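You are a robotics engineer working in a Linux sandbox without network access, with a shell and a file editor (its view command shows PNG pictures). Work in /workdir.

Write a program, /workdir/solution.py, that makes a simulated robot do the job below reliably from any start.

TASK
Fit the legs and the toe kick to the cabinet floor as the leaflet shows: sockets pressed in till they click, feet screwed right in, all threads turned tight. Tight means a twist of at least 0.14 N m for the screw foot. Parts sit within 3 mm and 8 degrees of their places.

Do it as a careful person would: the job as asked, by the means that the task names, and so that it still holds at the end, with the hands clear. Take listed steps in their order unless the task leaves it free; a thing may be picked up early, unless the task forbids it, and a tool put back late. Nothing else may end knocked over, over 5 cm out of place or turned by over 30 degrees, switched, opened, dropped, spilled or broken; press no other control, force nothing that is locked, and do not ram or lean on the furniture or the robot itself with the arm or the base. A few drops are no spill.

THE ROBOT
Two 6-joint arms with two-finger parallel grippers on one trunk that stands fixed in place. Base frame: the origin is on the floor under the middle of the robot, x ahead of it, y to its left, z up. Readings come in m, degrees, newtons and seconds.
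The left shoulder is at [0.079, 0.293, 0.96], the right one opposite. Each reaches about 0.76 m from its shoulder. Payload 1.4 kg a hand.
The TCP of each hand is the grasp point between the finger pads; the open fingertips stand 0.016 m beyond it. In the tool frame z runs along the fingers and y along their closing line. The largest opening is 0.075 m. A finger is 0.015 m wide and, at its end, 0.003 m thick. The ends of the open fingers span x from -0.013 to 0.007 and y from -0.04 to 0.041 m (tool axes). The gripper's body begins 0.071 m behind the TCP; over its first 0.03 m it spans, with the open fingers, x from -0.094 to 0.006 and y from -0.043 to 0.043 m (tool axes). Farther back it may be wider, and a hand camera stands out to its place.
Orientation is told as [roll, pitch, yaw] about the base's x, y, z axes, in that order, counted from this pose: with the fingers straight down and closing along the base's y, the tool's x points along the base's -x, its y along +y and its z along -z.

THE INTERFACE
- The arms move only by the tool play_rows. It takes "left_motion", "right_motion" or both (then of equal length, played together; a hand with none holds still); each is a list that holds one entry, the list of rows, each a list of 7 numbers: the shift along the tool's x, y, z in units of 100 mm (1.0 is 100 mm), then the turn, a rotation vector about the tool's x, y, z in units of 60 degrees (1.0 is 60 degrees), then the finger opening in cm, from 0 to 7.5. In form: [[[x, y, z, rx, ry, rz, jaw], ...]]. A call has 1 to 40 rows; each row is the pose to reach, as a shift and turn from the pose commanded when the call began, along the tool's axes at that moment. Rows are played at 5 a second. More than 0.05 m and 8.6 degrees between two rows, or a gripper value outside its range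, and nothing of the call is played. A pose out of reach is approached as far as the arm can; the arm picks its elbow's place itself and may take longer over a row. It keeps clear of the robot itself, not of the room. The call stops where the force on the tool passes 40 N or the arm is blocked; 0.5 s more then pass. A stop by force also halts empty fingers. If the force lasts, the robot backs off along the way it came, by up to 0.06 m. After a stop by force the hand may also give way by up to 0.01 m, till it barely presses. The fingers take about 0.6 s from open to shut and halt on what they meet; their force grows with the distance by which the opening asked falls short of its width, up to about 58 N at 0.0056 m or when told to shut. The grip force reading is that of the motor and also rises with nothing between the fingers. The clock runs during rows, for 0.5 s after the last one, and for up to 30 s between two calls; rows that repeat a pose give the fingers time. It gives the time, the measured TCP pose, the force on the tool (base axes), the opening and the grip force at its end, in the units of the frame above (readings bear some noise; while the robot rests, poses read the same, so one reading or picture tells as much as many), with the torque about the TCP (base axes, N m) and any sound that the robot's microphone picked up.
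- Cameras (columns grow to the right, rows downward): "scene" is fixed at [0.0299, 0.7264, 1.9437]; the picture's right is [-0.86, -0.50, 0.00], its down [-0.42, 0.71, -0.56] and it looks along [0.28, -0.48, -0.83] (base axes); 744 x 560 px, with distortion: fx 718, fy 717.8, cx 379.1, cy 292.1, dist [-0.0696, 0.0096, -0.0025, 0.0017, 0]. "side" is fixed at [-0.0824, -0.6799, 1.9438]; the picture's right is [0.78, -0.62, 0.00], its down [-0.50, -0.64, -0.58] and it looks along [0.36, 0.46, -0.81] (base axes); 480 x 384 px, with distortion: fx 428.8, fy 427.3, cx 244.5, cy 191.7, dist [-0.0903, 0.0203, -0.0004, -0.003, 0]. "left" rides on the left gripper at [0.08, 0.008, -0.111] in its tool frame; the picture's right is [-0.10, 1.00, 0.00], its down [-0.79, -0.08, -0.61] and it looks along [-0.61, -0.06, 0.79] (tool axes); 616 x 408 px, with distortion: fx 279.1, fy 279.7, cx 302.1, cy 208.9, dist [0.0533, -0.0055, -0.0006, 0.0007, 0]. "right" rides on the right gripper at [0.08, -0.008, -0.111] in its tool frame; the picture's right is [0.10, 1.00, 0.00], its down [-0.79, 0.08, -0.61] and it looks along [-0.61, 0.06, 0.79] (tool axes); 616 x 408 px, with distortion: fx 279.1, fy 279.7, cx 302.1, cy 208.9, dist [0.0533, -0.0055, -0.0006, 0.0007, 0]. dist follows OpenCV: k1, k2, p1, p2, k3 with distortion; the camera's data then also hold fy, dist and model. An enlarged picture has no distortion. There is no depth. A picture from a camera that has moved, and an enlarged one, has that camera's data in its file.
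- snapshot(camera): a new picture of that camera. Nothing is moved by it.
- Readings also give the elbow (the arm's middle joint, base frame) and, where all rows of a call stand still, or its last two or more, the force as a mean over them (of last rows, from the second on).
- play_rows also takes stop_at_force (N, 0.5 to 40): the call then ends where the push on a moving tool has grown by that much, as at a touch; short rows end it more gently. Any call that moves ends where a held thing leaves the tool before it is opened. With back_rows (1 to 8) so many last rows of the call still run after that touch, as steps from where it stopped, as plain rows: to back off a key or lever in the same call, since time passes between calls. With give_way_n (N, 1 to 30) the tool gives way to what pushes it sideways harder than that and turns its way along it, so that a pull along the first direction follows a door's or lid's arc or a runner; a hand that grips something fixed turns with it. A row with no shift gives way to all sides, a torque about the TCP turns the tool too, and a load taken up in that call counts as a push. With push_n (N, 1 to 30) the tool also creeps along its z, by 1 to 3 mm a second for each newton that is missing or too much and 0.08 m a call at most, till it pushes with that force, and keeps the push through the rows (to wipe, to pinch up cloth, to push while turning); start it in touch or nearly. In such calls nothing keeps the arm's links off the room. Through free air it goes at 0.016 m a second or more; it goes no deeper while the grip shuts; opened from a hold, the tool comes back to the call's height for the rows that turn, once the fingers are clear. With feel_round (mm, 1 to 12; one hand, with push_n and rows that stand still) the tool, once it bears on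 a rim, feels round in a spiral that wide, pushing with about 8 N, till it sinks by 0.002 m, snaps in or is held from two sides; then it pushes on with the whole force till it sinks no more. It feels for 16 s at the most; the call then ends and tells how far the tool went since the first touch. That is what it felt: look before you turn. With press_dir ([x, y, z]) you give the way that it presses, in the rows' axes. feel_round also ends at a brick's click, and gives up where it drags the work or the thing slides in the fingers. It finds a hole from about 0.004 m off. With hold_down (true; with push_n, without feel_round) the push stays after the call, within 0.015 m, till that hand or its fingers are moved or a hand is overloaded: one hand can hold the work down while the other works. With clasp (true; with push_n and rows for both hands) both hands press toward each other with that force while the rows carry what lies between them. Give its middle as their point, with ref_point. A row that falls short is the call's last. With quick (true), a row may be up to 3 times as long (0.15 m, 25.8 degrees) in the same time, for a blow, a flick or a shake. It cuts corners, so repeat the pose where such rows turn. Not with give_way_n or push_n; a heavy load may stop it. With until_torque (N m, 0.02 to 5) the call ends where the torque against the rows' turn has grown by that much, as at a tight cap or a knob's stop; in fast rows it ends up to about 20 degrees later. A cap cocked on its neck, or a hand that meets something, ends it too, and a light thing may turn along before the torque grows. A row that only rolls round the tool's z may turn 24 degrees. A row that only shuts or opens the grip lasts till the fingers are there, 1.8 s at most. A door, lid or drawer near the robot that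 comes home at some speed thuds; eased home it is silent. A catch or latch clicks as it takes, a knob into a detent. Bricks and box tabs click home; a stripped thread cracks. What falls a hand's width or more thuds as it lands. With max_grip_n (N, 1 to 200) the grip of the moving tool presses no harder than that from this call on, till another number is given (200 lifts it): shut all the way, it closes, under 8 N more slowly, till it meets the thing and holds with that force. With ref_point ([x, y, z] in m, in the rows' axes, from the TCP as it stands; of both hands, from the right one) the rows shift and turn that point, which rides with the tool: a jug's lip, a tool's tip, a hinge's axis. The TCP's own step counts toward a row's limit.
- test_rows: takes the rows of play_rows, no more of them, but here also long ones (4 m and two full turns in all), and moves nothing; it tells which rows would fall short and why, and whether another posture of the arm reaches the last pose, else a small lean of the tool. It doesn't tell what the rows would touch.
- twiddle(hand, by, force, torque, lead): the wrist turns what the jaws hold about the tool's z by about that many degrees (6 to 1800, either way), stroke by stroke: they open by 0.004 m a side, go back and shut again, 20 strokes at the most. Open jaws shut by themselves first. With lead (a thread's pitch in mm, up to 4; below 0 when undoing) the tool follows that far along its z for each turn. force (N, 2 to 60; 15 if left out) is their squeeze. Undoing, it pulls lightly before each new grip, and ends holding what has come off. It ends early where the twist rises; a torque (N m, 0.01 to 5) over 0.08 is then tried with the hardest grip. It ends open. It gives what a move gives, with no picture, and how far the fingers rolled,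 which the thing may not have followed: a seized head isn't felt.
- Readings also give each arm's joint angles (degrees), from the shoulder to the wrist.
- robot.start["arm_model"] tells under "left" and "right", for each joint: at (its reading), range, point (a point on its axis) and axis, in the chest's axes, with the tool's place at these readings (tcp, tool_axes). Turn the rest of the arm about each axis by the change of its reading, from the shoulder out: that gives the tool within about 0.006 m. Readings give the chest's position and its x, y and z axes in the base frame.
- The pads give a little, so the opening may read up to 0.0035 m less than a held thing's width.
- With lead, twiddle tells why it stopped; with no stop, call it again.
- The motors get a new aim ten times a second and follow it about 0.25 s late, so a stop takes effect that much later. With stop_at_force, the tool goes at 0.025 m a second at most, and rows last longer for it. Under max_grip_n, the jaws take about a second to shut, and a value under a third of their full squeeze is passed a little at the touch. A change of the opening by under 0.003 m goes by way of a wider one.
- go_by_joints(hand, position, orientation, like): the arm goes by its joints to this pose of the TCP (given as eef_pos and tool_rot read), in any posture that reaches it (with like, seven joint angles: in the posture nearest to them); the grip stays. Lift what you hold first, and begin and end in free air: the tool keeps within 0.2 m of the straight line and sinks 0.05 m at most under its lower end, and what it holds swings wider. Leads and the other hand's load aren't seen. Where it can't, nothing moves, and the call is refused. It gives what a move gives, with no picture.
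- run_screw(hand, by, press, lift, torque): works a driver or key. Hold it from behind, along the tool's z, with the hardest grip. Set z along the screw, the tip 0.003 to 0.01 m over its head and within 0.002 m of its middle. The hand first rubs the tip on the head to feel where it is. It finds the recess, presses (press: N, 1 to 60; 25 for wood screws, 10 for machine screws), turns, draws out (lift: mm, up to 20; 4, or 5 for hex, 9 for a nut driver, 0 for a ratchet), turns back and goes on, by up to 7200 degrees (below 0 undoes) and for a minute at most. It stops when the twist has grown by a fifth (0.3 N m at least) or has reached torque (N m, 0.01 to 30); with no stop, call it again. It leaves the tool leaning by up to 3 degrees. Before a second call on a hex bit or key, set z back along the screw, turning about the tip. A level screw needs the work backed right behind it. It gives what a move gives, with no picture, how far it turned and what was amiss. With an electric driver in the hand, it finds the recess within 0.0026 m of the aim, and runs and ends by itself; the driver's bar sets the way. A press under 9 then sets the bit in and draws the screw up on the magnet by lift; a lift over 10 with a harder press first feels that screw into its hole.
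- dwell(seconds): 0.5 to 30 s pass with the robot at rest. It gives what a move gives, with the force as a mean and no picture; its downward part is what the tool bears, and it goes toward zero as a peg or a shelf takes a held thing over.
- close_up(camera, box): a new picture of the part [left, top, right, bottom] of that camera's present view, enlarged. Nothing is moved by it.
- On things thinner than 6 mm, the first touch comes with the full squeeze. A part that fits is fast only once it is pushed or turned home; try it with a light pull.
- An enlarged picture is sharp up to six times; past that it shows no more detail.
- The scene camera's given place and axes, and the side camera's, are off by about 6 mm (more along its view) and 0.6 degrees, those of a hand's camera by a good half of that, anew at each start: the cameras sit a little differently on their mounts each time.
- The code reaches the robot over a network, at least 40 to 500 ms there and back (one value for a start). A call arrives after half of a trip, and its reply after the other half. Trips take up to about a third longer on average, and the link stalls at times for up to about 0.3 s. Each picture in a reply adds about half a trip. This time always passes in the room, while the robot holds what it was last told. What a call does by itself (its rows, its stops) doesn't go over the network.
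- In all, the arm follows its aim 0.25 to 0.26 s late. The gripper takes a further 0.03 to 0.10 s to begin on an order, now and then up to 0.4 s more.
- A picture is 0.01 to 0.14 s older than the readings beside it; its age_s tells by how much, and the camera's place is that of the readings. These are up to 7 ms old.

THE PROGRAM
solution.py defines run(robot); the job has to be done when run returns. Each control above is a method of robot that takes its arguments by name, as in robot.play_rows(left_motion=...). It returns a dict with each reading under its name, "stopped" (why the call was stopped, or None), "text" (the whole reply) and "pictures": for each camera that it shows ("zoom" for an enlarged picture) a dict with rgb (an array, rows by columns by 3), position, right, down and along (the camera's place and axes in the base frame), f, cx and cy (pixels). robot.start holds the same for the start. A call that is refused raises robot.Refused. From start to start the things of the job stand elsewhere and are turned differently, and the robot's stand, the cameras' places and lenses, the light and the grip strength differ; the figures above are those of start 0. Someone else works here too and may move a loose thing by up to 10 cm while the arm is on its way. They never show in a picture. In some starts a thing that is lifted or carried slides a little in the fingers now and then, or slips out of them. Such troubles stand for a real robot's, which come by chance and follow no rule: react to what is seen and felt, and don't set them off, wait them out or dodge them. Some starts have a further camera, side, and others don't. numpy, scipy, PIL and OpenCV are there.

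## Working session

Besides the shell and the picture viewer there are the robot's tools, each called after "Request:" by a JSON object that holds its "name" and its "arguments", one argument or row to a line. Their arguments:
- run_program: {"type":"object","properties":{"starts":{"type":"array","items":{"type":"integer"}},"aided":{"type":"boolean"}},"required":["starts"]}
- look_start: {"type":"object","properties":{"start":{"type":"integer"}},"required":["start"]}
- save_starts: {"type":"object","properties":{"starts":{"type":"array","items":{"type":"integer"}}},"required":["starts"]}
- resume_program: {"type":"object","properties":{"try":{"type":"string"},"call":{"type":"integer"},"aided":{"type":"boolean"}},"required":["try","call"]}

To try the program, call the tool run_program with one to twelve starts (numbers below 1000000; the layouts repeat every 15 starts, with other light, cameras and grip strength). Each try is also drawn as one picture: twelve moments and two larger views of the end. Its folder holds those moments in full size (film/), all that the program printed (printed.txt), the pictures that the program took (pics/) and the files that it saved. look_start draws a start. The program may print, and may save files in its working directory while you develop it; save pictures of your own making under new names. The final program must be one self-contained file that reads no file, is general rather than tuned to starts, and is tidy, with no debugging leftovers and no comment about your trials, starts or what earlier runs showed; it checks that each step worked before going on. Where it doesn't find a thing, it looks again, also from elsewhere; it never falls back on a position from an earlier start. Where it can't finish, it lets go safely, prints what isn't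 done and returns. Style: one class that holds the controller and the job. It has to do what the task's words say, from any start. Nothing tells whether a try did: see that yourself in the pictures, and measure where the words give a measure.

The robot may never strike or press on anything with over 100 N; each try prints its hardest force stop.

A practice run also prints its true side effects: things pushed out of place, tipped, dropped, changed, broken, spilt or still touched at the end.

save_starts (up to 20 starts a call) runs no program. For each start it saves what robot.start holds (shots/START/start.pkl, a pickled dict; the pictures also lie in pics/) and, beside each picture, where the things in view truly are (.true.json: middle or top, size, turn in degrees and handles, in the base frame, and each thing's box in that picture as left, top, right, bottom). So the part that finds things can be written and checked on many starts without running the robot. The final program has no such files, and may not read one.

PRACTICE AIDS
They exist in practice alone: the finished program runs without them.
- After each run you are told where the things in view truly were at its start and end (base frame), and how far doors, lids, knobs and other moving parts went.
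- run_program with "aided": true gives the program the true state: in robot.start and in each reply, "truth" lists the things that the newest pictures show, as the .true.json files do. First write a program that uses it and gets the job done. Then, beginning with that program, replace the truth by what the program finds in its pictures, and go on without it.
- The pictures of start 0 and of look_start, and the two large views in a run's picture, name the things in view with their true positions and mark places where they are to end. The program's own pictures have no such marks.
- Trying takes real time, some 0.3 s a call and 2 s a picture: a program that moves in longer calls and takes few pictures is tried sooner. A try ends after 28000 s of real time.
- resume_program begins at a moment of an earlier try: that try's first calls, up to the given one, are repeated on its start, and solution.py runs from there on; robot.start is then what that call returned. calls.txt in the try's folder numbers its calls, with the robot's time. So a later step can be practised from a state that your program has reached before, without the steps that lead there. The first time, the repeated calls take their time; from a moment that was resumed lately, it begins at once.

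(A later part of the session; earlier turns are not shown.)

Request:
{"name": "run_program", "arguments": {
  "starts": [1,2,5,9,10,11,12,14,15,18,21,22],
  "aided": true
}}

```text
start 1: the program ran to its end; ended at 373 s after 238 calls; force stops 0; side effects: none; picture: runs/027_start1/film.png
truly, at the start (base frame, m): leg tube middle [0.381, 0.374, 0.785], turned -94.0 degrees; leg tube middle [0.327, 0.367, 0.785], turned 7.0 degrees; leg tube middle [0.574, 0.223, 0.785], turned 175.0 degrees; leg tube middle [0.532, 0.164, 0.785], turned -171.0 degrees; toe kick clip middle [0.703, -0.497, 0.749], turned 161.0 degrees; toe kick clip middle [0.616, -0.446, 0.749], turned -1.0 degrees; toe kick middle [0.622, -0.068, 0.796], turned -91.0 degrees; leg socket middle [0.277, -0.309, 0.758], turned -94.0 degrees; screw foot middle [0.389, -0.302, 0.767], turned -92.0 degrees; leg socket middle [0.285, 0.183, 0.758], turned 7.0 degrees; screw foot middle [0.43, -0.504, 0.761], turned -1.0 degrees; leg socket middle [0.268, -0.403, 0.758], turned 86.0 degrees; screw foot middle [0.603, -0.338, 0.761], turned 154.0 degrees; leg socket middle [0.277, 0.269, 0.758], turned -78.0 degrees; screw foot middle [0.347, -0.503, 0.761], turned 42.0 degrees; holder block middle [0.425, 0.24, 0.752], turned -90.0 degrees
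truly, at the end (base frame, m): leg tube middle [0.381, 0.374, 0.785], turned -94.0 degrees; leg tube middle [0.397, 0.005, 0.803], turned -14.0 degrees; leg tube middle [0.574, 0.223, 0.785], turned 175.0 degrees; leg tube middle [0.532, 0.164, 0.785], turned -171.0 degrees; toe kick clip middle [0.703, -0.497, 0.749], turned 161.0 degrees; toe kick clip middle [0.538, -0.312, 0.749], turned -1.0 degrees; toe kick middle [0.622, -0.068, 0.796], turned -91.0 degrees; leg socket middle [0.277, -0.309, 0.758], turned -94.0 degrees; screw foot middle [0.389, -0.302, 0.767], turned -92.0 degrees; leg socket middle [0.285, 0.183, 0.758], turned 8.0 degrees; screw foot middle [0.472, -0.087, 0.779], turned 29.0 degrees; leg socket middle [0.268, -0.403, 0.758], turned 86.0 degrees; screw foot middle [0.603, -0.338, 0.761], turned 154.0 degrees; leg socket middle [0.428, -0.369, 0.782], turned 180.0 degrees; screw foot middle [0.347, -0.503, 0.761], turned 42.0 degrees; holder block middle [0.432, -0.349, 0.752], turned -92.0 degrees
foot drop [  57. -250.   72.] true [(([  55., -250.,   45.]), 0)] found [(([  56., -250.,   55.]), 0)] n17 cost 1 set down at lean 0
tube drop [-74. 275.  65.] true [(([-78., 273.,  45.]), 0)] found [(([-76., 274.,  55.]), 0)] n17 cost 2 set down at lean 0
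socket drop [-78. 133.  98.] true [(([-77., 131.,  36.]), 0)] found [(([-76., 133.,  41.]), 0)] n17 cost 1 set down at lean 0
clip drop [ 141. -233.  127.] true [(([ 140., -242.,    9.]), 0)] found [(([ 140., -233.,   10.]), 0)] n17 cost None nip None

start 2: the program ran to its end; ended at 535 s after 267 calls; force stops 0; side effects: none; picture: runs/027_start2/film.png
truly, at the start (base frame, m): leg tube middle [0.651, 0.087, 0.785], turned 50.0 degrees; leg tube middle [0.529, 0.349, 0.785], turned 47.0 degrees; leg tube middle [0.253, 0.206, 0.785], turned -112.0 degrees; leg tube middle [0.682, 0.164, 0.785], turned -117.0 degrees; toe kick clip middle [0.603, -0.398, 0.749], turned -136.0 degrees; toe kick clip middle [0.31, -0.559, 0.749], turned 91.0 degrees; toe kick middle [0.611, -0.134, 0.796], turned -100.0 degrees; leg socket middle [0.238, -0.392, 0.758], turned 20.0 degrees; screw foot middle [0.583, -0.512, 0.761], turned 40.0 degrees; leg socket middle [0.286, 0.134, 0.758], turned -112.0 degrees; screw foot middle [0.326, -0.385, 0.761], turned -137.0 degrees; leg socket middle [0.28, -0.475, 0.758], turned -90.0 degrees; screw foot middle [0.44, -0.556, 0.761], turned 76.0 degrees; leg socket middle [0.411, 0.355, 0.758], turned 67.0 degrees; screw foot middle [0.47, -0.475, 0.767], turned -90.0 degrees; holder block middle [0.425, 0.19, 0.752], turned -90.0 degrees
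truly, at the end (base frame, m): leg tube middle [0.651, 0.087, 0.785], turned 50.0 degrees; leg tube middle [0.529, 0.349, 0.785], turned 47.0 degrees; leg tube middle [0.323, -0.118, 0.803], turned -120.0 degrees; leg tube middle [0.682, 0.164, 0.785], turned -117.0 degrees; toe kick clip middle [0.603, -0.398, 0.749], turned -136.0 degrees; toe kick clip middle [0.332, -0.463, 0.761], turned -28.0 degrees; toe kick middle [0.611, -0.134, 0.796], turned -100.0 degrees; leg socket middle [0.233, -0.39, 0.758], turned 20.0 degrees; screw foot middle [0.583, -0.512, 0.761], turned 40.0 degrees; leg socket middle [0.379, 0.085, 0.772], turned -30.0 degrees; screw foot middle [0.328, -0.385, 0.761], turned -137.0 degrees; leg socket middle [0.276, -0.481, 0.758], turned -92.0 degrees; screw foot middle [0.425, -0.404, 0.785], turned 90.0 degrees; leg socket middle [0.411, 0.355, 0.758], turned 67.0 degrees; screw foot middle [0.47, -0.475, 0.767], turned -90.0 degrees; holder block middle [0.425, -0.43, 0.752], turned -90.0 degrees
foot drop [  55. -348.  119.] true [(([-131., -310.,   20.]), 60)] found [(([-116., -291.,   26.]), 62)] n17 cost 9 set down at lean 0
tube drop [-110.  218.   55.] true [(([-118.,  199.,   45.]), 0)] found [(([-112.,  212.,   55.]), 0)] n17 cost 2 set down at lean 0
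clip drop [ -85. -299.   72.] true [(([ -71., -356.,   21.]), 59)] found [(([ -63., -337.,   21.]), 116)] n17 cost None nip None
socket drop [-97. 193. 106.] true [(([-25., 192.,  32.]), 152)] found [(([-19., 208.,  28.]), 162)] n17 cost None nip None

start 5: the program ran to its end; ended at 348 s after 255 calls; force stops 0; side effects: none; picture: runs/027_start5/film.png
truly, at the start (base frame, m): leg tube middle [0.373, 0.399, 0.785], turned 103.0 degrees; leg tube middle [0.294, 0.396, 0.785], turned -15.0 degrees; leg tube middle [0.575, 0.17, 0.785], turned 124.0 degrees; leg tube middle [0.641, 0.196, 0.785], turned 138.0 degrees; toe kick clip middle [0.534, -0.395, 0.749], turned 5.0 degrees; toe kick clip middle [0.667, -0.401, 0.749], turned -166.0 degrees; toe kick middle [0.607, -0.115, 0.796], turned -90.0 degrees; leg socket middle [0.241, -0.321, 0.758], turned -59.0 degrees; screw foot middle [0.37, -0.32, 0.767], turned -91.0 degrees; leg socket middle [0.285, 0.176, 0.758], turned -63.0 degrees; screw foot middle [0.244, -0.509, 0.761], turned -158.0 degrees; leg socket middle [0.256, -0.427, 0.758], turned -90.0 degrees; screw foot middle [0.46, -0.321, 0.767], turned -91.0 degrees; leg socket middle [0.283, 0.309, 0.758], turned 64.0 degrees; screw foot middle [0.377, -0.512, 0.761], turned -124.0 degrees; holder block middle [0.425, 0.24, 0.752], turned -90.0 degrees
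truly, at the end (base frame, m): leg tube middle [0.373, 0.399, 0.785], turned 103.0 degrees; leg tube middle [0.294, 0.396, 0.785], turned -15.0 degrees; leg tube middle [0.397, 0.006, 0.803], turned 88.0 degrees; leg tube middle [0.641, 0.196, 0.785], turned 138.0 degrees; toe kick clip middle [0.406, -0.397, 0.773], turned -106.0 degrees; toe kick clip middle [0.667, -0.401, 0.749], turned -166.0 degrees; toe kick middle [0.607, -0.115, 0.796], turned -90.0 degrees; leg socket middle [0.24, -0.318, 0.758], turned -62.0 degrees; screw foot middle [0.37, -0.32, 0.767], turned -91.0 degrees; leg socket middle [0.285, 0.176, 0.758], turned -63.0 degrees; screw foot middle [0.244, -0.509, 0.761], turned -158.0 degrees; leg socket middle [0.256, -0.413, 0.758], turned -51.0 degrees; screw foot middle [0.46, -0.321, 0.767], turned -91.0 degrees; leg socket middle [0.283, 0.309, 0.758], turned 64.0 degrees; screw foot middle [0.366, -0.503, 0.761], turned -124.0 degrees; blue lead middle [0.309, 0.53, 0.743]
socket drop [-130. -307.  114.] true [(([-116., -307.,   18.]), 0)] found [(([-117., -299.,   22.]), 0)] n17 cost 1 socket trouble the socket isn't where it was seen
clip drop [ 119. -267.  111.] true [(([ 136., -277.,    9.]), 0)] found [(([ 142., -263.,    9.]), 0)] n17 cost 12 set down at lean 0
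tube drop [ 87. 134. 112.] true [(([ 87., 126.,  63.]), 0)] found [(([ 86., 134.,  72.]), 0)] n17 cost 2 set down at lean 0
foot drop [ -67. -164.  103.] true [(([ -68., -173.,   39.]), 0)] found [(([ -66., -180.,   32.]), 0)] n17 cost 4 set down at lean 0

start 9: the program ran to its end; ended at 395 s after 238 calls; force stops 0; side effects: none; picture: runs/027_start9/film.png
truly, at the start (base frame, m): leg tube middle [0.277, 0.327, 0.785], turned -105.0 degrees; leg tube middle [0.444, 0.191, 0.791], turned -89.0 degrees; leg tube middle [0.325, 0.264, 0.785], turned 69.0 degrees; leg tube middle [0.567, 0.357, 0.785], turned -14.0 degrees; toe kick clip middle [0.722, -0.235, 0.749], turned -171.0 degrees; toe kick clip middle [0.382, -0.511, 0.749], turned -54.0 degrees; toe kick middle [0.645, -0.109, 0.796], turned -88.0 degrees; leg socket middle [0.285, -0.293, 0.758], turned 91.0 degrees; screw foot middle [0.368, -0.314, 0.761], turned -155.0 degrees; leg socket middle [0.346, 0.171, 0.758], turned -106.0 degrees; screw foot middle [0.632, -0.376, 0.761], turned -3.0 degrees; leg socket middle [0.315, -0.419, 0.758], turned -100.0 degrees; screw foot middle [0.491, -0.515, 0.761], turned 180.0 degrees; leg socket middle [0.409, 0.39, 0.758], turned -23.0 degrees; screw foot middle [0.764, -0.487, 0.761], turned 107.0 degrees; holder block middle [0.475, -0.38, 0.752], turned -90.0 degrees
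truly, at the end (base frame, m): leg tube middle [0.277, 0.327, 0.785], turned -105.0 degrees; leg tube middle [0.444, 0.191, 0.791], turned -89.0 degrees; leg tube middle [0.325, 0.264, 0.785], turned 69.0 degrees; leg tube middle [0.478, 0.139, 0.757], turned 91.0 degrees; toe kick clip middle [0.722, -0.235, 0.749], turned -171.0 degrees; toe kick clip middle [0.367, -0.526, 0.749], turned -135.0 degrees; toe kick middle [0.645, -0.109, 0.796], turned -88.0 degrees; leg socket middle [0.356, -0.31, 0.758], turned 90.0 degrees; screw foot middle [0.448, -0.07, 0.779], turned -141.0 degrees; leg socket middle [0.346, 0.171, 0.758], turned -106.0 degrees; screw foot middle [0.632, -0.376, 0.761], turned -3.0 degrees; leg socket middle [0.315, -0.419, 0.758], turned -100.0 degrees; screw foot middle [0.491, -0.515, 0.761], turned 180.0 degrees; leg socket middle [0.409, 0.39, 0.758], turned -23.0 degrees; screw foot middle [0.764, -0.487, 0.761], turned 107.0 degrees; blue lead middle [0.359, 0.53, 0.743]
foot drop [ -76. -144.   53.] true [(([ -81., -142.,   39.]), 0)] found [(([ -76., -144.,   48.]), 0)] n17 cost 1 set down at lean 0
clip drop [ -73. -165.   90.] true [(([ -86., -169.,   27.]), 0)] found [(([ -76., -167.,   27.]), 0)] n17 cost 10 set down at lean 0
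socket drop [ -91. -138.   52.] true [(([ -96., -136.,   36.]), 0)] found [(([ -92., -137.,   40.]), 0)] n17 cost 1 set down at lean 0
tube drop [ 84. 183.  96.] true [(([ 25., 212.,  17.]), 89)] found [(([ 21., 209.,  19.]), 90)] n17 cost None nip None

start 10: the program ran to its end; ended at 362 s after 226 calls; force stops 0; side effects: none; picture: runs/027_start10/film.png
truly, at the start (base frame, m): leg tube middle [0.351, 0.421, 0.785], turned 176.0 degrees; leg tube middle [0.467, 0.415, 0.785], turned 122.0 degrees; leg tube middle [0.492, 0.197, 0.785], turned 89.0 degrees; leg tube middle [0.552, 0.202, 0.785], turned 56.0 degrees; toe kick clip middle [0.515, -0.288, 0.749], turned -140.0 degrees; toe kick clip middle [0.612, -0.203, 0.749], turned -40.0 degrees; toe kick middle [0.534, -0.036, 0.796], turned -94.0 degrees; leg socket middle [0.235, -0.253, 0.758], turned -120.0 degrees; screw foot middle [0.198, -0.467, 0.761], turned 79.0 degrees; leg socket middle [0.233, 0.237, 0.758], turned 149.0 degrees; screw foot middle [0.386, -0.463, 0.761], turned -74.0 degrees; leg socket middle [0.228, -0.382, 0.758], turned 31.0 degrees; screw foot middle [0.542, -0.443, 0.761], turned 176.0 degrees; leg socket middle [0.227, 0.388, 0.758], turned 96.0 degrees; screw foot middle [0.667, -0.319, 0.761], turned -72.0 degrees; holder block middle [0.375, -0.33, 0.752], turned -90.0 degrees
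truly, at the end (base frame, m): leg tube middle [0.351, 0.421, 0.785], turned 176.0 degrees; leg tube middle [0.467, 0.415, 0.785], turned 122.0 degrees; leg tube middle [0.492, 0.197, 0.785], turned 89.0 degrees; leg tube middle [0.378, 0.263, 0.809], turned 106.0 degrees; toe kick clip middle [0.372, -0.297, 0.773], turned -135.0 degrees; toe kick clip middle [0.612, -0.203, 0.749], turned -40.0 degrees; toe kick middle [0.534, -0.036, 0.796], turned -94.0 degrees; leg socket middle [0.235, -0.253, 0.758], turned -120.0 degrees; screw foot middle [0.198, -0.467, 0.761], turned 79.0 degrees; leg socket middle [0.496, 0.308, 0.758], turned -180.0 degrees; screw foot middle [0.449, -0.482, 0.761], turned -76.0 degrees; leg socket middle [0.228, -0.382, 0.758], turned 31.0 degrees; screw foot middle [0.542, -0.443, 0.761], turned 176.0 degrees; leg socket middle [0.227, 0.388, 0.758], turned 96.0 degrees; screw foot middle [0.667, -0.319, 0.761], turned -72.0 degrees; blue lead middle [0.258, 0.58, 0.743]
tube drop [ 88. 131. 102.] true [(([ 76., 137.,  63.]), 0)] found [(([ 83., 133.,  73.]), 0)] n17 cost 2 set down at lean 1
clip drop [  76. -121.  102.] true [(([  64., -110.,   27.]), 0)] found [(([  78., -121.,   27.]), 0)] n17 cost 11 set down at lean 0
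foot trouble the foot isn't where it was seen
socket drop [-83. 148.  57.] true [(([-81., 148.,  36.]), 0)] found [(([-74., 145.,  38.]), 0)] n17 cost 2 set down at lean 0

start 11: the program ran to its end; ended at 407 s after 250 calls; force stops 0; side effects: none; picture: runs/027_start11/film.png
truly, at the start (base frame, m): leg tube middle [0.291, 0.298, 0.785], turned -147.0 degrees; leg tube middle [0.653, 0.213, 0.785], turned -20.0 degrees; leg tube middle [0.446, 0.439, 0.785], turned 160.0 degrees; leg tube middle [0.582, 0.247, 0.785], turned -141.0 degrees; toe kick clip middle [0.661, -0.108, 0.749], turned -68.0 degrees; toe kick clip middle [0.61, -0.455, 0.749], turned 152.0 degrees; toe kick middle [0.578, -0.018, 0.796], turned -88.0 degrees; leg socket middle [0.272, -0.254, 0.758], turned -69.0 degrees; screw foot middle [0.324, -0.478, 0.761], turned 52.0 degrees; leg socket middle [0.275, 0.222, 0.758], turned -68.0 degrees; screw foot middle [0.71, -0.37, 0.761], turned 105.0 degrees; leg socket middle [0.267, -0.344, 0.758], turned 100.0 degrees; screw foot middle [0.214, -0.462, 0.761], turned -102.0 degrees; leg socket middle [0.292, 0.378, 0.758], turned 53.0 degrees; screw foot middle [0.578, -0.32, 0.761], turned -175.0 degrees; holder block middle [0.425, 0.29, 0.752], turned -90.0 degrees
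truly, at the end (base frame, m): leg tube middle [0.291, 0.298, 0.785], turned -147.0 degrees; leg tube middle [0.653, 0.213, 0.785], turned -20.0 degrees; leg tube middle [0.407, 0.048, 0.775], turned -120.0 degrees; leg tube middle [0.582, 0.247, 0.785], turned -141.0 degrees; toe kick clip middle [0.661, -0.108, 0.749], turned -68.0 degrees; toe kick clip middle [0.563, -0.355, 0.759], turned -5.0 degrees; toe kick middle [0.578, -0.018, 0.796], turned -88.0 degrees; leg socket middle [0.313, -0.283, 0.759], turned 119.0 degrees; screw foot middle [0.383, -0.066, 0.779], turned 96.0 degrees; leg socket middle [0.275, 0.222, 0.758], turned -68.0 degrees; screw foot middle [0.71, -0.37, 0.761], turned 105.0 degrees; leg socket middle [0.267, -0.344, 0.758], turned 100.0 degrees; screw foot middle [0.214, -0.462, 0.761], turned -102.0 degrees; leg socket middle [0.292, 0.378, 0.758], turned 53.0 degrees; screw foot middle [0.579, -0.32, 0.761], turned -175.0 degrees; blue lead middle [0.309, 0.58, 0.743]
socket drop [-104. -180.   71.] true [(([ -82., -280.,   19.]), 179)] found [(([ -85., -264.,   15.]), 180)] n17 cost None nip None
clip drop [ 126. -242.  127.] true [(([ 267., -107.,    9.]), 0)] found [(([ 157., -334.,   22.]), 86)] n17 cost None nip None
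tube drop [ 56. 314. 117.] true [(([-101.,  301.,   45.]), 0)] found [(([-18., 344.,  41.]), 91)] n17 cost 31 set down at lean 90
foot drop [ -74. -381.  122.] true [(([ -73., -399.,   21.]), 0)] found [(([ -75., -381.,   30.]), 0)] n17 cost 1 set down at lean 0

start 12: the program ran to its end; ended at 372 s after 203 calls; force stops 0; side effects: none; picture: runs/027_start12/film.png
truly, at the start (base frame, m): leg tube middle [0.393, 0.347, 0.785], turned 83.0 degrees; leg tube middle [0.579, 0.334, 0.785], turned 157.0 degrees; leg tube middle [0.686, 0.128, 0.785], turned 17.0 degrees; leg tube middle [0.737, 0.21, 0.785], turned 7.0 degrees; toe kick clip middle [0.653, -0.451, 0.749], turned -6.0 degrees; toe kick clip middle [0.637, -0.547, 0.749], turned -59.0 degrees; toe kick middle [0.702, -0.192, 0.796], turned -107.0 degrees; leg socket middle [0.385, -0.349, 0.758], turned -101.0 degrees; screw foot middle [0.741, -0.514, 0.761], turned 45.0 degrees; leg socket middle [0.391, 0.168, 0.758], turned -41.0 degrees; screw foot middle [0.473, -0.36, 0.767], turned 17.0 degrees; leg socket middle [0.363, -0.462, 0.758], turned -95.0 degrees; screw foot middle [0.564, -0.355, 0.767], turned -86.0 degrees; leg socket middle [0.381, 0.259, 0.758], turned 51.0 degrees; screw foot middle [0.42, -0.557, 0.761], turned 113.0 degrees; holder block middle [0.525, 0.19, 0.752], turned -90.0 degrees
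truly, at the end (base frame, m): leg tube middle [0.393, 0.347, 0.785], turned 83.0 degrees; leg tube middle [0.501, -0.043, 0.803], turned -63.0 degrees; leg tube middle [0.686, 0.128, 0.785], turned 17.0 degrees; leg tube middle [0.737, 0.21, 0.785], turned 7.0 degrees; toe kick clip middle [0.654, -0.451, 0.749], turned -5.0 degrees; toe kick clip middle [0.622, -0.471, 0.771], turned -60.0 degrees; toe kick middle [0.702, -0.192, 0.796], turned -107.0 degrees; leg socket middle [0.382, -0.347, 0.758], turned -102.0 degrees; screw foot middle [0.741, -0.514, 0.761], turned 45.0 degrees; leg socket middle [0.391, 0.168, 0.758], turned -41.0 degrees; screw foot middle [0.474, -0.359, 0.767], turned 18.0 degrees; leg socket middle [0.342, -0.538, 0.758], turned -90.0 degrees; screw foot middle [0.564, -0.355, 0.767], turned -86.0 degrees; leg socket middle [0.381, 0.259, 0.758], turned 51.0 degrees; screw foot middle [0.369, -0.409, 0.761], turned 108.0 degrees; blue lead middle [0.409, 0.48, 0.743]
clip drop [ 128. -345.  110.] true [(([ 129., -350.,   31.]), 8)] found [(([ 127., -341.,   16.]), 172)] n17 cost None nip None
tube drop [ 77. 339.  95.] true [(([ 31., 424.,  26.]), 103)] found [(([ 31., 433.,  24.]), 102)] n17 cost 19 set down at lean 0
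foot drop [ -76. -248.   76.] true [(([-124., -289.,   21.]), 180)] found [(([-129., -289.,    9.]), 180)] n17 cost None nip None
socket trouble the socket isn't where it was seen

start 14: the program ran to its end; ended at 355 s after 254 calls; force stops 0; side effects: none; picture: runs/027_start14/film.png
truly, at the start (base frame, m): leg tube middle [0.426, 0.436, 0.785], turned -102.0 degrees; leg tube middle [0.716, 0.262, 0.785], turned -163.0 degrees; leg tube middle [0.319, 0.451, 0.785], turned 83.0 degrees; leg tube middle [0.508, 0.446, 0.785], turned 126.0 degrees; toe kick clip middle [0.679, -0.335, 0.749], turned -107.0 degrees; toe kick clip middle [0.637, -0.446, 0.749], turned -146.0 degrees; toe kick middle [0.645, 0.053, 0.796], turned -97.0 degrees; leg socket middle [0.322, -0.347, 0.758], turned -104.0 degrees; screw foot middle [0.732, -0.444, 0.761], turned -164.0 degrees; leg socket middle [0.301, 0.22, 0.758], turned -178.0 degrees; screw foot middle [0.371, -0.463, 0.761], turned -61.0 degrees; leg socket middle [0.286, -0.439, 0.758], turned 80.0 degrees; screw foot middle [0.685, -0.214, 0.761], turned -45.0 degrees; leg socket middle [0.332, 0.303, 0.758], turned -35.0 degrees; screw foot middle [0.461, -0.468, 0.761], turned -167.0 degrees; holder block middle [0.475, 0.29, 0.752], turned -90.0 degrees
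truly, at the end (base frame, m): leg tube middle [0.426, 0.436, 0.785], turned -102.0 degrees; leg tube middle [0.716, 0.262, 0.785], turned -163.0 degrees; leg tube middle [0.319, 0.451, 0.785], turned 83.0 degrees; leg tube middle [0.359, 0.384, 0.785], turned 171.0 degrees; toe kick clip middle [0.679, -0.335, 0.749], turned -107.0 degrees; toe kick clip middle [0.471, -0.301, 0.773], turned -134.0 degrees; toe kick middle [0.645, 0.053, 0.796], turned -97.0 degrees; leg socket middle [0.322, -0.347, 0.758], turned -104.0 degrees; screw foot middle [0.732, -0.444, 0.761], turned -164.0 degrees; leg socket middle [0.479, 0.264, 0.782], turned -90.0 degrees; screw foot middle [0.444, -0.024, 0.779], turned -46.0 degrees; leg socket middle [0.286, -0.439, 0.758], turned 80.0 degrees; screw foot middle [0.685, -0.214, 0.761], turned -45.0 degrees; leg socket middle [0.332, 0.303, 0.758], turned -35.0 degrees; screw foot middle [0.461, -0.468, 0.761], turned -167.0 degrees; blue lead middle [0.359, 0.58, 0.743]
foot drop [ -75. -159.  106.] true [(([ -61., -158.,   39.]), 0)] found [(([ -74., -162.,   48.]), 0)] n17 cost 1 set down at lean 0
clip drop [ 166. -361.  128.] true [(([ 177., -353.,    9.]), 0)] found [(([ 164., -363.,    9.]), 0)] n17 cost 11 set down at lean 0
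tube drop [ 71. 190. 113.] true [(([ 90., 255.,  41.]), 89)] found [(([ 79., 261.,  39.]), 90)] n17 cost 17 set down at lean 0
socket drop [-131.  211.   86.] true [(([-116.,  214.,   18.]), 0)] found [(([-129.,  212.,   22.]), 0)] n17 cost 3 set down at lean 0

start 15: the program ran to its end; ended at 435 s after 262 calls; force stops 0; side effects: none; picture: runs/027_start15/film.png
truly, at the start (base frame, m): leg tube middle [0.417, 0.432, 0.785], turned -178.0 degrees; leg tube middle [0.335, 0.312, 0.785], turned 158.0 degrees; leg tube middle [0.5, 0.156, 0.775], turned 9.0 degrees; leg tube middle [0.65, 0.239, 0.785], turned -56.0 degrees; toe kick clip middle [0.569, -0.467, 0.749], turned 17.0 degrees; toe kick clip middle [0.766, -0.366, 0.749], turned -111.0 degrees; toe kick middle [0.638, -0.019, 0.796], turned -87.0 degrees; leg socket middle [0.329, -0.257, 0.758], turned -100.0 degrees; screw foot middle [0.422, -0.265, 0.767], turned -83.0 degrees; leg socket middle [0.335, 0.223, 0.758], turned -62.0 degrees; screw foot middle [0.629, -0.268, 0.761], turned -59.0 degrees; leg socket middle [0.327, -0.362, 0.758], turned -79.0 degrees; screw foot middle [0.433, -0.447, 0.761], turned -29.0 degrees; leg socket middle [0.32, 0.435, 0.758], turned 139.0 degrees; screw foot middle [0.322, -0.464, 0.761], turned 142.0 degrees; holder block middle [0.475, 0.29, 0.752], turned -90.0 degrees
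truly, at the end (base frame, m): leg tube middle [0.466, 0.286, 0.781], turned 30.0 degrees; leg tube middle [0.266, 0.333, 0.756], turned 76.0 degrees; leg tube middle [0.5, 0.156, 0.775], turned 9.0 degrees; leg tube middle [0.65, 0.239, 0.785], turned -56.0 degrees; toe kick clip middle [0.307, -0.483, 0.749], turned -106.0 degrees; toe kick clip middle [0.766, -0.366, 0.749], turned -111.0 degrees; toe kick middle [0.638, -0.019, 0.796], turned -87.0 degrees; leg socket middle [0.491, -0.306, 0.782], turned -90.0 degrees; screw foot middle [0.422, -0.265, 0.767], turned -83.0 degrees; leg socket middle [0.335, 0.223, 0.758], turned -62.0 degrees; screw foot middle [0.629, -0.268, 0.761], turned -59.0 degrees; leg socket middle [0.327, -0.362, 0.758], turned -79.0 degrees; screw foot middle [0.433, -0.447, 0.761], turned -29.0 degrees; leg socket middle [0.32, 0.435, 0.758], turned 139.0 degrees; screw foot middle [0.445, -0.02, 0.779], turned -164.0 degrees; blue lead middle [0.359, 0.58, 0.743]
foot drop [ -88. -206.   56.] true [(([ -77., -202.,   21.]), 0)] found [(([ -79., -205.,   31.]), 0)] n17 cost 5 set down at lean 0
clip drop [  84. -182.  110.] true [(([  92., -185.,   31.]), 9)] found [(([  87., -179.,   29.]), 0)] n17 cost 11 set down at lean 0
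socket drop [ -81. -135.   79.] true [(([ -71., -131.,   36.]), 0)] found [(([ -74., -131.,   42.]), 0)] n17 cost 2 set down at lean 0
tube drop [-52. 303.  93.] true [(([-141.,  293.,   17.]), 90)] found [(([-154.,  290.,   18.]), 90), (([-192.,  356.,   16.]), 90)] n17 cost 34 set down at lean 89

start 18: the program ran to its end; ended at 526 s after 295 calls; force stops 0; side effects: none; picture: runs/027_start18/film.png
truly, at the start (base frame, m): leg tube middle [0.688, 0.192, 0.757], turned -117.0 degrees; leg tube middle [0.663, 0.142, 0.785], turned 146.0 degrees; leg tube middle [0.516, 0.421, 0.785], turned -70.0 degrees; leg tube middle [0.565, 0.246, 0.757], turned 120.0 degrees; toe kick clip middle [0.583, -0.29, 0.749], turned -165.0 degrees; toe kick clip middle [0.615, -0.394, 0.749], turned 148.0 degrees; toe kick middle [0.579, -0.02, 0.796], turned -90.0 degrees; leg socket middle [0.304, -0.248, 0.758], turned 86.0 degrees; screw foot middle [0.398, -0.264, 0.767], turned -85.0 degrees; leg socket middle [0.255, 0.25, 0.758], turned 41.0 degrees; screw foot middle [0.246, -0.452, 0.761], turned 72.0 degrees; leg socket middle [0.3, -0.329, 0.758], turned -124.0 degrees; screw foot middle [0.488, -0.256, 0.767], turned -85.0 degrees; leg socket middle [0.389, 0.412, 0.758], turned 126.0 degrees; screw foot middle [0.467, -0.454, 0.761], turned 0.0 degrees; holder block middle [0.433, 0.262, 0.752], turned -87.0 degrees
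truly, at the end (base frame, m): leg tube middle [0.688, 0.192, 0.757], turned -117.0 degrees; leg tube middle [0.663, 0.142, 0.785], turned 146.0 degrees; leg tube middle [0.578, 0.384, 0.785], turned -60.0 degrees; leg tube middle [0.565, 0.246, 0.757], turned 120.0 degrees; toe kick clip middle [0.395, 0.062, 0.767], turned -150.0 degrees; toe kick clip middle [0.615, -0.394, 0.749], turned 148.0 degrees; toe kick middle [0.574, -0.021, 0.796], turned -86.0 degrees; leg socket middle [0.304, -0.248, 0.758], turned 86.0 degrees; screw foot middle [0.398, -0.264, 0.767], turned -85.0 degrees; leg socket middle [0.255, 0.25, 0.758], turned 41.0 degrees; screw foot middle [0.246, -0.452, 0.761], turned 72.0 degrees; leg socket middle [0.3, -0.329, 0.758], turned -124.0 degrees; screw foot middle [0.488, -0.256, 0.767], turned -85.0 degrees; leg socket middle [0.431, 0.243, 0.788], turned 30.0 degrees; screw foot middle [0.328, -0.014, 0.778], turned -35.0 degrees; blue lead middle [0.308, 0.58, 0.743]
foot drop [  71. -357.  110.] true [(([  70., -382.,   23.]), 72)] found [(([  78., -397.,   26.]), 75)] n17 cost 8 set down at lean 61
tube drop [101. 324.  84.] true [(([ 98., 327.,  69.]), 0)] found [(([ 99., 324.,  79.]), 0)] n17 cost 2 set down at lean 0
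socket drop [-33. 335. 105.] true [(([-122.,  461.,   24.]), 108)] found [(([-119.,  456.,   23.]), 108)] n17 cost 47 set down at lean 106
clip drop [ 120. -185.   68.] true [(([ 112., -175.,   30.]), 6)] found [(([ 117., -183.,   26.]), 0)] n17 cost 14 set down at lean 0

start 21: the program ran to its end; ended at 352 s after 238 calls; force stops 0; side effects: none; picture: runs/027_start21/film.png
truly, at the start (base frame, m): leg tube middle [0.339, 0.527, 0.785], turned 160.0 degrees; leg tube middle [0.664, 0.224, 0.785], turned -120.0 degrees; leg tube middle [0.547, 0.482, 0.757], turned 156.0 degrees; leg tube middle [0.467, 0.283, 0.791], turned -99.0 degrees; toe kick clip middle [0.559, -0.203, 0.749], turned 76.0 degrees; toe kick clip middle [0.684, -0.349, 0.749], turned 109.0 degrees; toe kick middle [0.579, 0.03, 0.796], turned -90.0 degrees; leg socket middle [0.263, -0.319, 0.758], turned -127.0 degrees; screw foot middle [0.658, -0.189, 0.761], turned 137.0 degrees; leg socket middle [0.269, 0.282, 0.758], turned -178.0 degrees; screw foot middle [0.573, -0.305, 0.761], turned 22.0 degrees; leg socket middle [0.26, -0.404, 0.758], turned -168.0 degrees; screw foot middle [0.657, 0.007, 0.761], turned -50.0 degrees; leg socket middle [0.268, 0.432, 0.758], turned -80.0 degrees; screw foot middle [0.485, -0.423, 0.761], turned 87.0 degrees; holder block middle [0.43, 0.334, 0.752], turned -99.0 degrees
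truly, at the end (base frame, m): leg tube middle [0.429, 0.338, 0.809], turned -178.0 degrees; leg tube middle [0.664, 0.224, 0.785], turned -120.0 degrees; leg tube middle [0.547, 0.482, 0.757], turned 156.0 degrees; leg tube middle [0.467, 0.283, 0.791], turned -99.0 degrees; toe kick clip middle [0.422, -0.258, 0.773], turned -60.0 degrees; toe kick clip middle [0.684, -0.349, 0.749], turned 109.0 degrees; toe kick middle [0.579, 0.03, 0.796], turned -90.0 degrees; leg socket middle [0.248, -0.239, 0.759], turned 126.0 degrees; screw foot middle [0.658, -0.189, 0.761], turned 137.0 degrees; leg socket middle [0.269, 0.282, 0.758], turned -178.0 degrees; screw foot middle [0.573, -0.305, 0.761], turned 22.0 degrees; leg socket middle [0.26, -0.404, 0.758], turned -168.0 degrees; screw foot middle [0.657, 0.007, 0.761], turned -50.0 degrees; leg socket middle [0.268, 0.432, 0.758], turned -80.0 degrees; screw foot middle [0.307, -0.298, 0.761], turned 12.0 degrees; blue lead middle [0.309, 0.63, 0.743]
tube drop [-62. 403. 125.] true [(([-89., 328.,  17.]), 90)] found [(([-82., 327.,  16.]), 90)] n17 cost 24 set down at lean 1
clip drop [  89. -141.   73.] true [(([  88., -149.,   27.]), 0)] found [(([  91., -139.,   28.]), 0)] n17 cost 12 set down at lean 0
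socket drop [ -92. -182.  117.] true [(([-161., -277.,   19.]), 180)] found [(([-150., -267.,   15.]), 180)] n17 cost None nip None
foot drop [  79. -217.   78.] true [(([  64., -217.,   21.]), 0)] found [(([  76., -210.,   31.]), 0)] n17 cost 2 set down at lean 0

start 22: the program ran to its end; ended at 531 s after 290 calls; force stops 0; side effects: none; picture: runs/027_start22/film.png
truly, at the start (base frame, m): leg tube middle [0.685, -0.07, 0.785], turned 36.0 degrees; leg tube middle [0.672, -0.255, 0.785], turned 32.0 degrees; leg tube middle [0.797, -0.215, 0.785], turned 32.0 degrees; leg tube middle [0.502, -0.583, 0.785], turned -59.0 degrees; toe kick clip middle [0.221, -0.837, 0.749], turned 150.0 degrees; toe kick clip middle [0.387, -0.816, 0.749], turned -46.0 degrees; toe kick middle [0.468, -0.487, 0.796], turned -136.0 degrees; leg socket middle [0.061, -0.481, 0.758], turned -138.0 degrees; screw foot middle [0.138, -0.541, 0.767], turned -135.0 degrees; leg socket middle [0.42, -0.11, 0.758], turned -81.0 degrees; screw foot middle [0.209, -0.689, 0.759], turned 85.0 degrees; leg socket middle [-0.007, -0.556, 0.758], turned 106.0 degrees; screw foot middle [0.387, -0.666, 0.761], turned 21.0 degrees; leg socket middle [0.494, -0.034, 0.758], turned -34.0 degrees; screw foot middle [0.281, -0.64, 0.761], turned -22.0 degrees; holder block middle [0.138, -0.605, 0.752], turned -135.0 degrees
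truly, at the end (base frame, m): leg tube middle [0.685, -0.07, 0.785], turned 36.0 degrees; leg tube middle [0.672, -0.255, 0.785], turned 32.0 degrees; leg tube middle [0.797, -0.215, 0.785], turned 32.0 degrees; leg tube middle [0.288, -0.316, 0.803], turned -179.0 degrees; toe kick clip middle [0.242, -0.736, 0.749], turned 151.0 degrees; toe kick clip middle [0.387, -0.816, 0.749], turned -46.0 degrees; toe kick middle [0.468, -0.487, 0.796], turned -135.0 degrees; leg socket middle [0.061, -0.481, 0.758], turned -138.0 degrees; screw foot middle [0.138, -0.541, 0.767], turned -135.0 degrees; leg socket middle [0.391, -0.102, 0.758], turned -44.0 degrees; screw foot middle [0.209, -0.689, 0.759], turned 85.0 degrees; leg socket middle [-0.007, -0.556, 0.758], turned 106.0 degrees; screw foot middle [0.331, -0.556, 0.769], turned 50.0 degrees; leg socket middle [0.494, -0.034, 0.758], turned -34.0 degrees; screw foot middle [0.281, -0.64, 0.761], turned -22.0 degrees; holder block middle [0.138, -0.605, 0.752], turned -135.0 degrees
clip drop [ 202. -337.   81.] true [(([ 204., -329.,    9.]), 0)] found [(([ 196., -337.,   10.]), 0)] n17 cost 10 set down at lean 0
foot drop [ 133. -139.   99.] true [(([ 137., -140.,   29.]), 101)] found [(([ 140., -140.,   27.]), 104)] n17 cost None nip None
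socket drop [-77. 124.  61.] true [(([-75., 112.,  36.]), 0)] found [(([-81., 116.,  39.]), 0)] n17 cost 1 set down at lean 0
tube drop [226. -56.  74.] true [(([ 256., -129.,   17.]), 90)] found [(([ 247., -148.,   20.]), 77)] n17 cost 20 set down at lean 0
```

```bash
cd /workdir && grep -n "width" src/*.py | grep -v "^src/c_shapes" | cut -c1-190; grep -n "def tool_pose" -A8 src/a_geometry.py; grep -n "def hidden" -A16 src/*.py | cut -c1-170; grep -n "FLOOR_X\b.*=" src/*.py | head -3; grep -n "def travel" -A32 src/j_control.py
```

```text
src/b_camera.py:52:def dark_spots(view, width):
src/b_camera.py:53:    """Centres of small dark ovals on a light ground, up to about width pixels across."""
src/b_camera.py:55:    size = 2 * int(0.7 * width) + 3
src/b_camera.py:62:        if max(spot.shape) > 1.3 * width + 2 or spot.sum() < max(3, 0.5 * spot.size, 0.015 * width ** 2):
src/d_parts.py:52:    which it can rest and the height of its middle. The fingers take it at the height grip, where it has its width.
src/d_parts.py:62:    make_kind("toe kick", KICK, 1, "grey", 1, (0,), 50, width=16, grip=83),
src/d_parts.py:63:    make_kind("socket", SOCKET, 4, "grey", 4, (0, 106, 180), 22, width=39.5, grip=29, entry=18, seat=9, dip=1.3),
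src/d_parts.py:64:    make_kind("tube", TUBE, 4, "grey", 4, (0, 90, 180), 55, width=34, grip=67, entry=46, seat=24.5, dip=2),
src/d_parts.py:65:    make_kind("clip", CLIP, 2, "orange", 1, (0,), 9, width=42.5, grip=14, entry=115.5, seat=46, dip=2),
src/d_parts.py:66:    make_kind("foot", FOOT, 4, "grey", 0, (0, 60, 90, 180), 32, width=54.2, grip=35, entry=115.5, seat=111, dip=2.3))}
src/f_plan.py:121:def closes_freely(kind, poses, width):
src/f_plan.py:123:    balls = np.vstack([(FINGER_BALLS + (0, (width + spare) / 2, 0, 0)) * (1, side, 1, 1)
src/f_plan.py:138:    return poses, np.where(closes_freely(kind, poses, kind.width) & square_on, costs, np.inf)
src/f_plan.py:147:        table[number][usable] = pose_costs(arm, pose @ poses[usable], kind.width + SPARE, bodies, rise) + costs[usable] / 2
src/f_plan.py:221:    return clearance(grasp.arm, joints, hand_balls(grasp.arm, grasp.thing.kind.width + SPARE), [body])[0] < 5 * MM
src/j_control.py:62:    def width(self, arm):
src/j_control.py:119:        balls = hand_balls(arm, self.width(arm) if arm.load else max(self.width(arm), arm.gap))
src/j_control.py:207:            screens += [robot_shape(arm, arm.joints, arm.name != name), *gripper_screens(self.pose(arm), self.width(arm))]
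src/j_control.py:220:        width = view.focal[0] * 8 * MM / apart(view.pose, floor)
src/j_control.py:221:        fit = pose_from_holes(view, dark_spots(view, width), inverse(floor) @ view.pose, np.r_[[12 * MM] * 3, [1 * DEG] * 3], 2 * width)
src/l_handle.py:76:        grasp.arm.gap = min(grasp.thing.kind.width + SPARE, OPEN)
src/l_handle.py:133:            if -4.5 * MM < self.width(arm) - thing.kind.width < 2.5 * MM:
src/l_handle.py:135:                arm.load = SimpleNamespace(kind=thing.kind, grip=grip, width=self.width(arm), origin=thing.pose)
src/l_handle.py:141:        return arm.load is not None and abs(self.width(arm) - arm.load.width) < 6 * MM
src/l_handle.py:178:        self.set_gap(arm, self.width(arm) + SPARE + 2 * MM)
src/l_handle.py:184:        costs = costs[usable] + pose_costs(arm, poses[usable] @ inverse(arm.load.grip), arm.load.width + SPARE, self.bodies(), rise, 25 * DEG)
src/m_job.py:88:        cost = pose_costs(arm, (shift(z=kind.seat - kind.entry) @ entry @ inverse(arm.load.grip))[None], arm.load.width,
src/m_job.py:259:        if abs(self.width(arm) - KINDS["foot"].width) > 5 * MM:
src/n_kick.py:35:        arm.gap, hand = socket.kind.width + SPARE, socket.pose @ poses[tuple(best)]
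src/n_kick.py:57:        edge, upright = shift(-kick.kind.width / 2, 0, kick.kind.grip), grasp_poses(np.zeros(3), side, pitch, BACKS[0])
src/n_kick.py:257:            self.set_gap(arm, arm.gap or self.width(arm) + SPARE)
114:def tool_pose(place, yaw=0.0, pitch=0.0):
115-    """A hand whose fingers close level and lean by pitch towards yaw, with the camera below them."""
116-    return rigid(about(2, yaw) @ about(1, -np.asarray(pitch)) @ FINGERS_DOWN, place)
117-
118-
119-# ----------------------------------------------------------------------------------------------- kinematics
120-# Joints: swivel, shoulder, elbow, wrist pitch, wrist bend, roll.
121-
122-def arm_links(model, chest):
src/c_shapes.py:53:def hidden(points, eye, solids, pose=np.eye(4), margin=0.0):
src/c_shapes.py-54-    """Which points these solids, grown by a margin, hide from the eye."""
src/c_shapes.py-55-    points, eye = carry(inverse(pose), points), carry(inverse(pose), [eye])[0]
src/c_shapes.py-56-    ways = unit(points - eye)
src/c_shapes.py-57-    covered = np.zeros(len(points), bool)
src/c_shapes.py-58-    for solid in solids:
src/c_shapes.py-59-        near = np.linalg.norm(np.cross(ways, solid.middle - eye), axis=1) < solid.radius + 2 * margin
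src/c_shapes.py-60-        near = np.nonzero(near & ~covered)[0]
src/c_shapes.py-61-        outside = solid.planes[:, :3] @ eye + solid.planes[:, 3] - margin
src/c_shapes.py-62-        slope = (points[near] - eye) @ solid.planes[:, :3].T
src/c_shapes.py-63-        share = -outside / np.where(np.abs(slope) < 1e-9, 1e-9, slope)
src/c_shapes.py-64-        enter = np.where(slope <= -1e-9, share, 0).max(1, initial=0)
src/c_shapes.py-65-        covered[near] = enter < np.where(slope > -1e-9, share, 1).min(1, initial=1)
src/c_shapes.py-66-    return covered
src/c_shapes.py-67-
src/c_shapes.py-68-
src/c_shapes.py-69-def visible_edges(view, shape, pose, screens=()):
src/a_geometry.py:23:FLOOR_X = (-0.1552, 0.1248)
src/d_parts.py:42:FLOOR = joined(prism(box(np.divide(FLOOR_X, MM), np.divide(FLOOR_Y, MM)), 0, FLOOR_TOP / MM, spacing=8))
114:    def travel(self, arm, joints, blind=False):
115-        """Takes an arm round everything to some joint angles; blind, also round things that aren't known yet."""
116-        for other in self.arms:
117-            if other is not arm and not np.array_equal(joints, arm.park):
118-                self.park(other, blind)
119-        balls = hand_balls(arm, self.width(arm) if arm.load else max(self.width(arm), arm.gap))
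120-        balls = np.vstack([balls, load_balls(arm.load)]) if arm.load else balls
121-        bodies = self.bodies() + [(BENCH, shift(z=0.1))] * blind + [self.slab()] * bool(arm.load)
122-        route = find_route(arm, arm.aim, joints, balls, bodies)
123-        if route is None:
124-            raise RuntimeError(f"there is no clear way for the {arm.name} arm")
125-        arm.trail = self.leaning(arm, UP * (KICK_WEIGHT if arm.load and arm.load.kind.large else 0), self.pose(arm)[:3, 3])
126-        self.follow(arm, np.vstack([self.rows_along(arm, stretch, 0.8 if arm.load else 1.0) for stretch in route]))
127-
128-    def choose_parks(self, middle):
129-        """Picks for each arm a posture beside the robot in which it hides little of the bench from the fixed cameras."""
130-        points = lattice((-200, 300), (-500, 500), (30, 30), 50)[:, :3]
131-        weights = np.where((np.abs(points[:, :2]) < 0.21).all(1), 4, 1) / len(points)
132-        for arm in self.arms:
133-            parks = [np.array([np.sign(arm.links.base[1]) * swivel, -12, 112, 70, 0, 0]) * DEG for swivel in (62, 85, 110, 135)]
134-            costs = [sum(weights @ hidden(points + middle, camera[:3, 3], shape.solids, pose) for camera in self.stands.values())
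135-                     for shape, pose in (robot_shape(arm, joints) for joints in parks)]
136-            arm.park = parks[np.argmin(costs + 0.03 * np.arange(4) + self.random.uniform(0, 0.1 * self.setbacks, 4))]
137-
138-    def parked(self, arm):
139-        return np.abs(arm.aim - arm.park).max() < 3 * DEG
140-
141-    def park(self, arm, blind=False):
142-        if not self.parked(arm):
143-            self.travel(arm, arm.park, blind)
144-
145-    def renew_order(self, arm):
146-        """Orders the present aim outright: rows count from the last order, which a stop leaves uncertain."""
```

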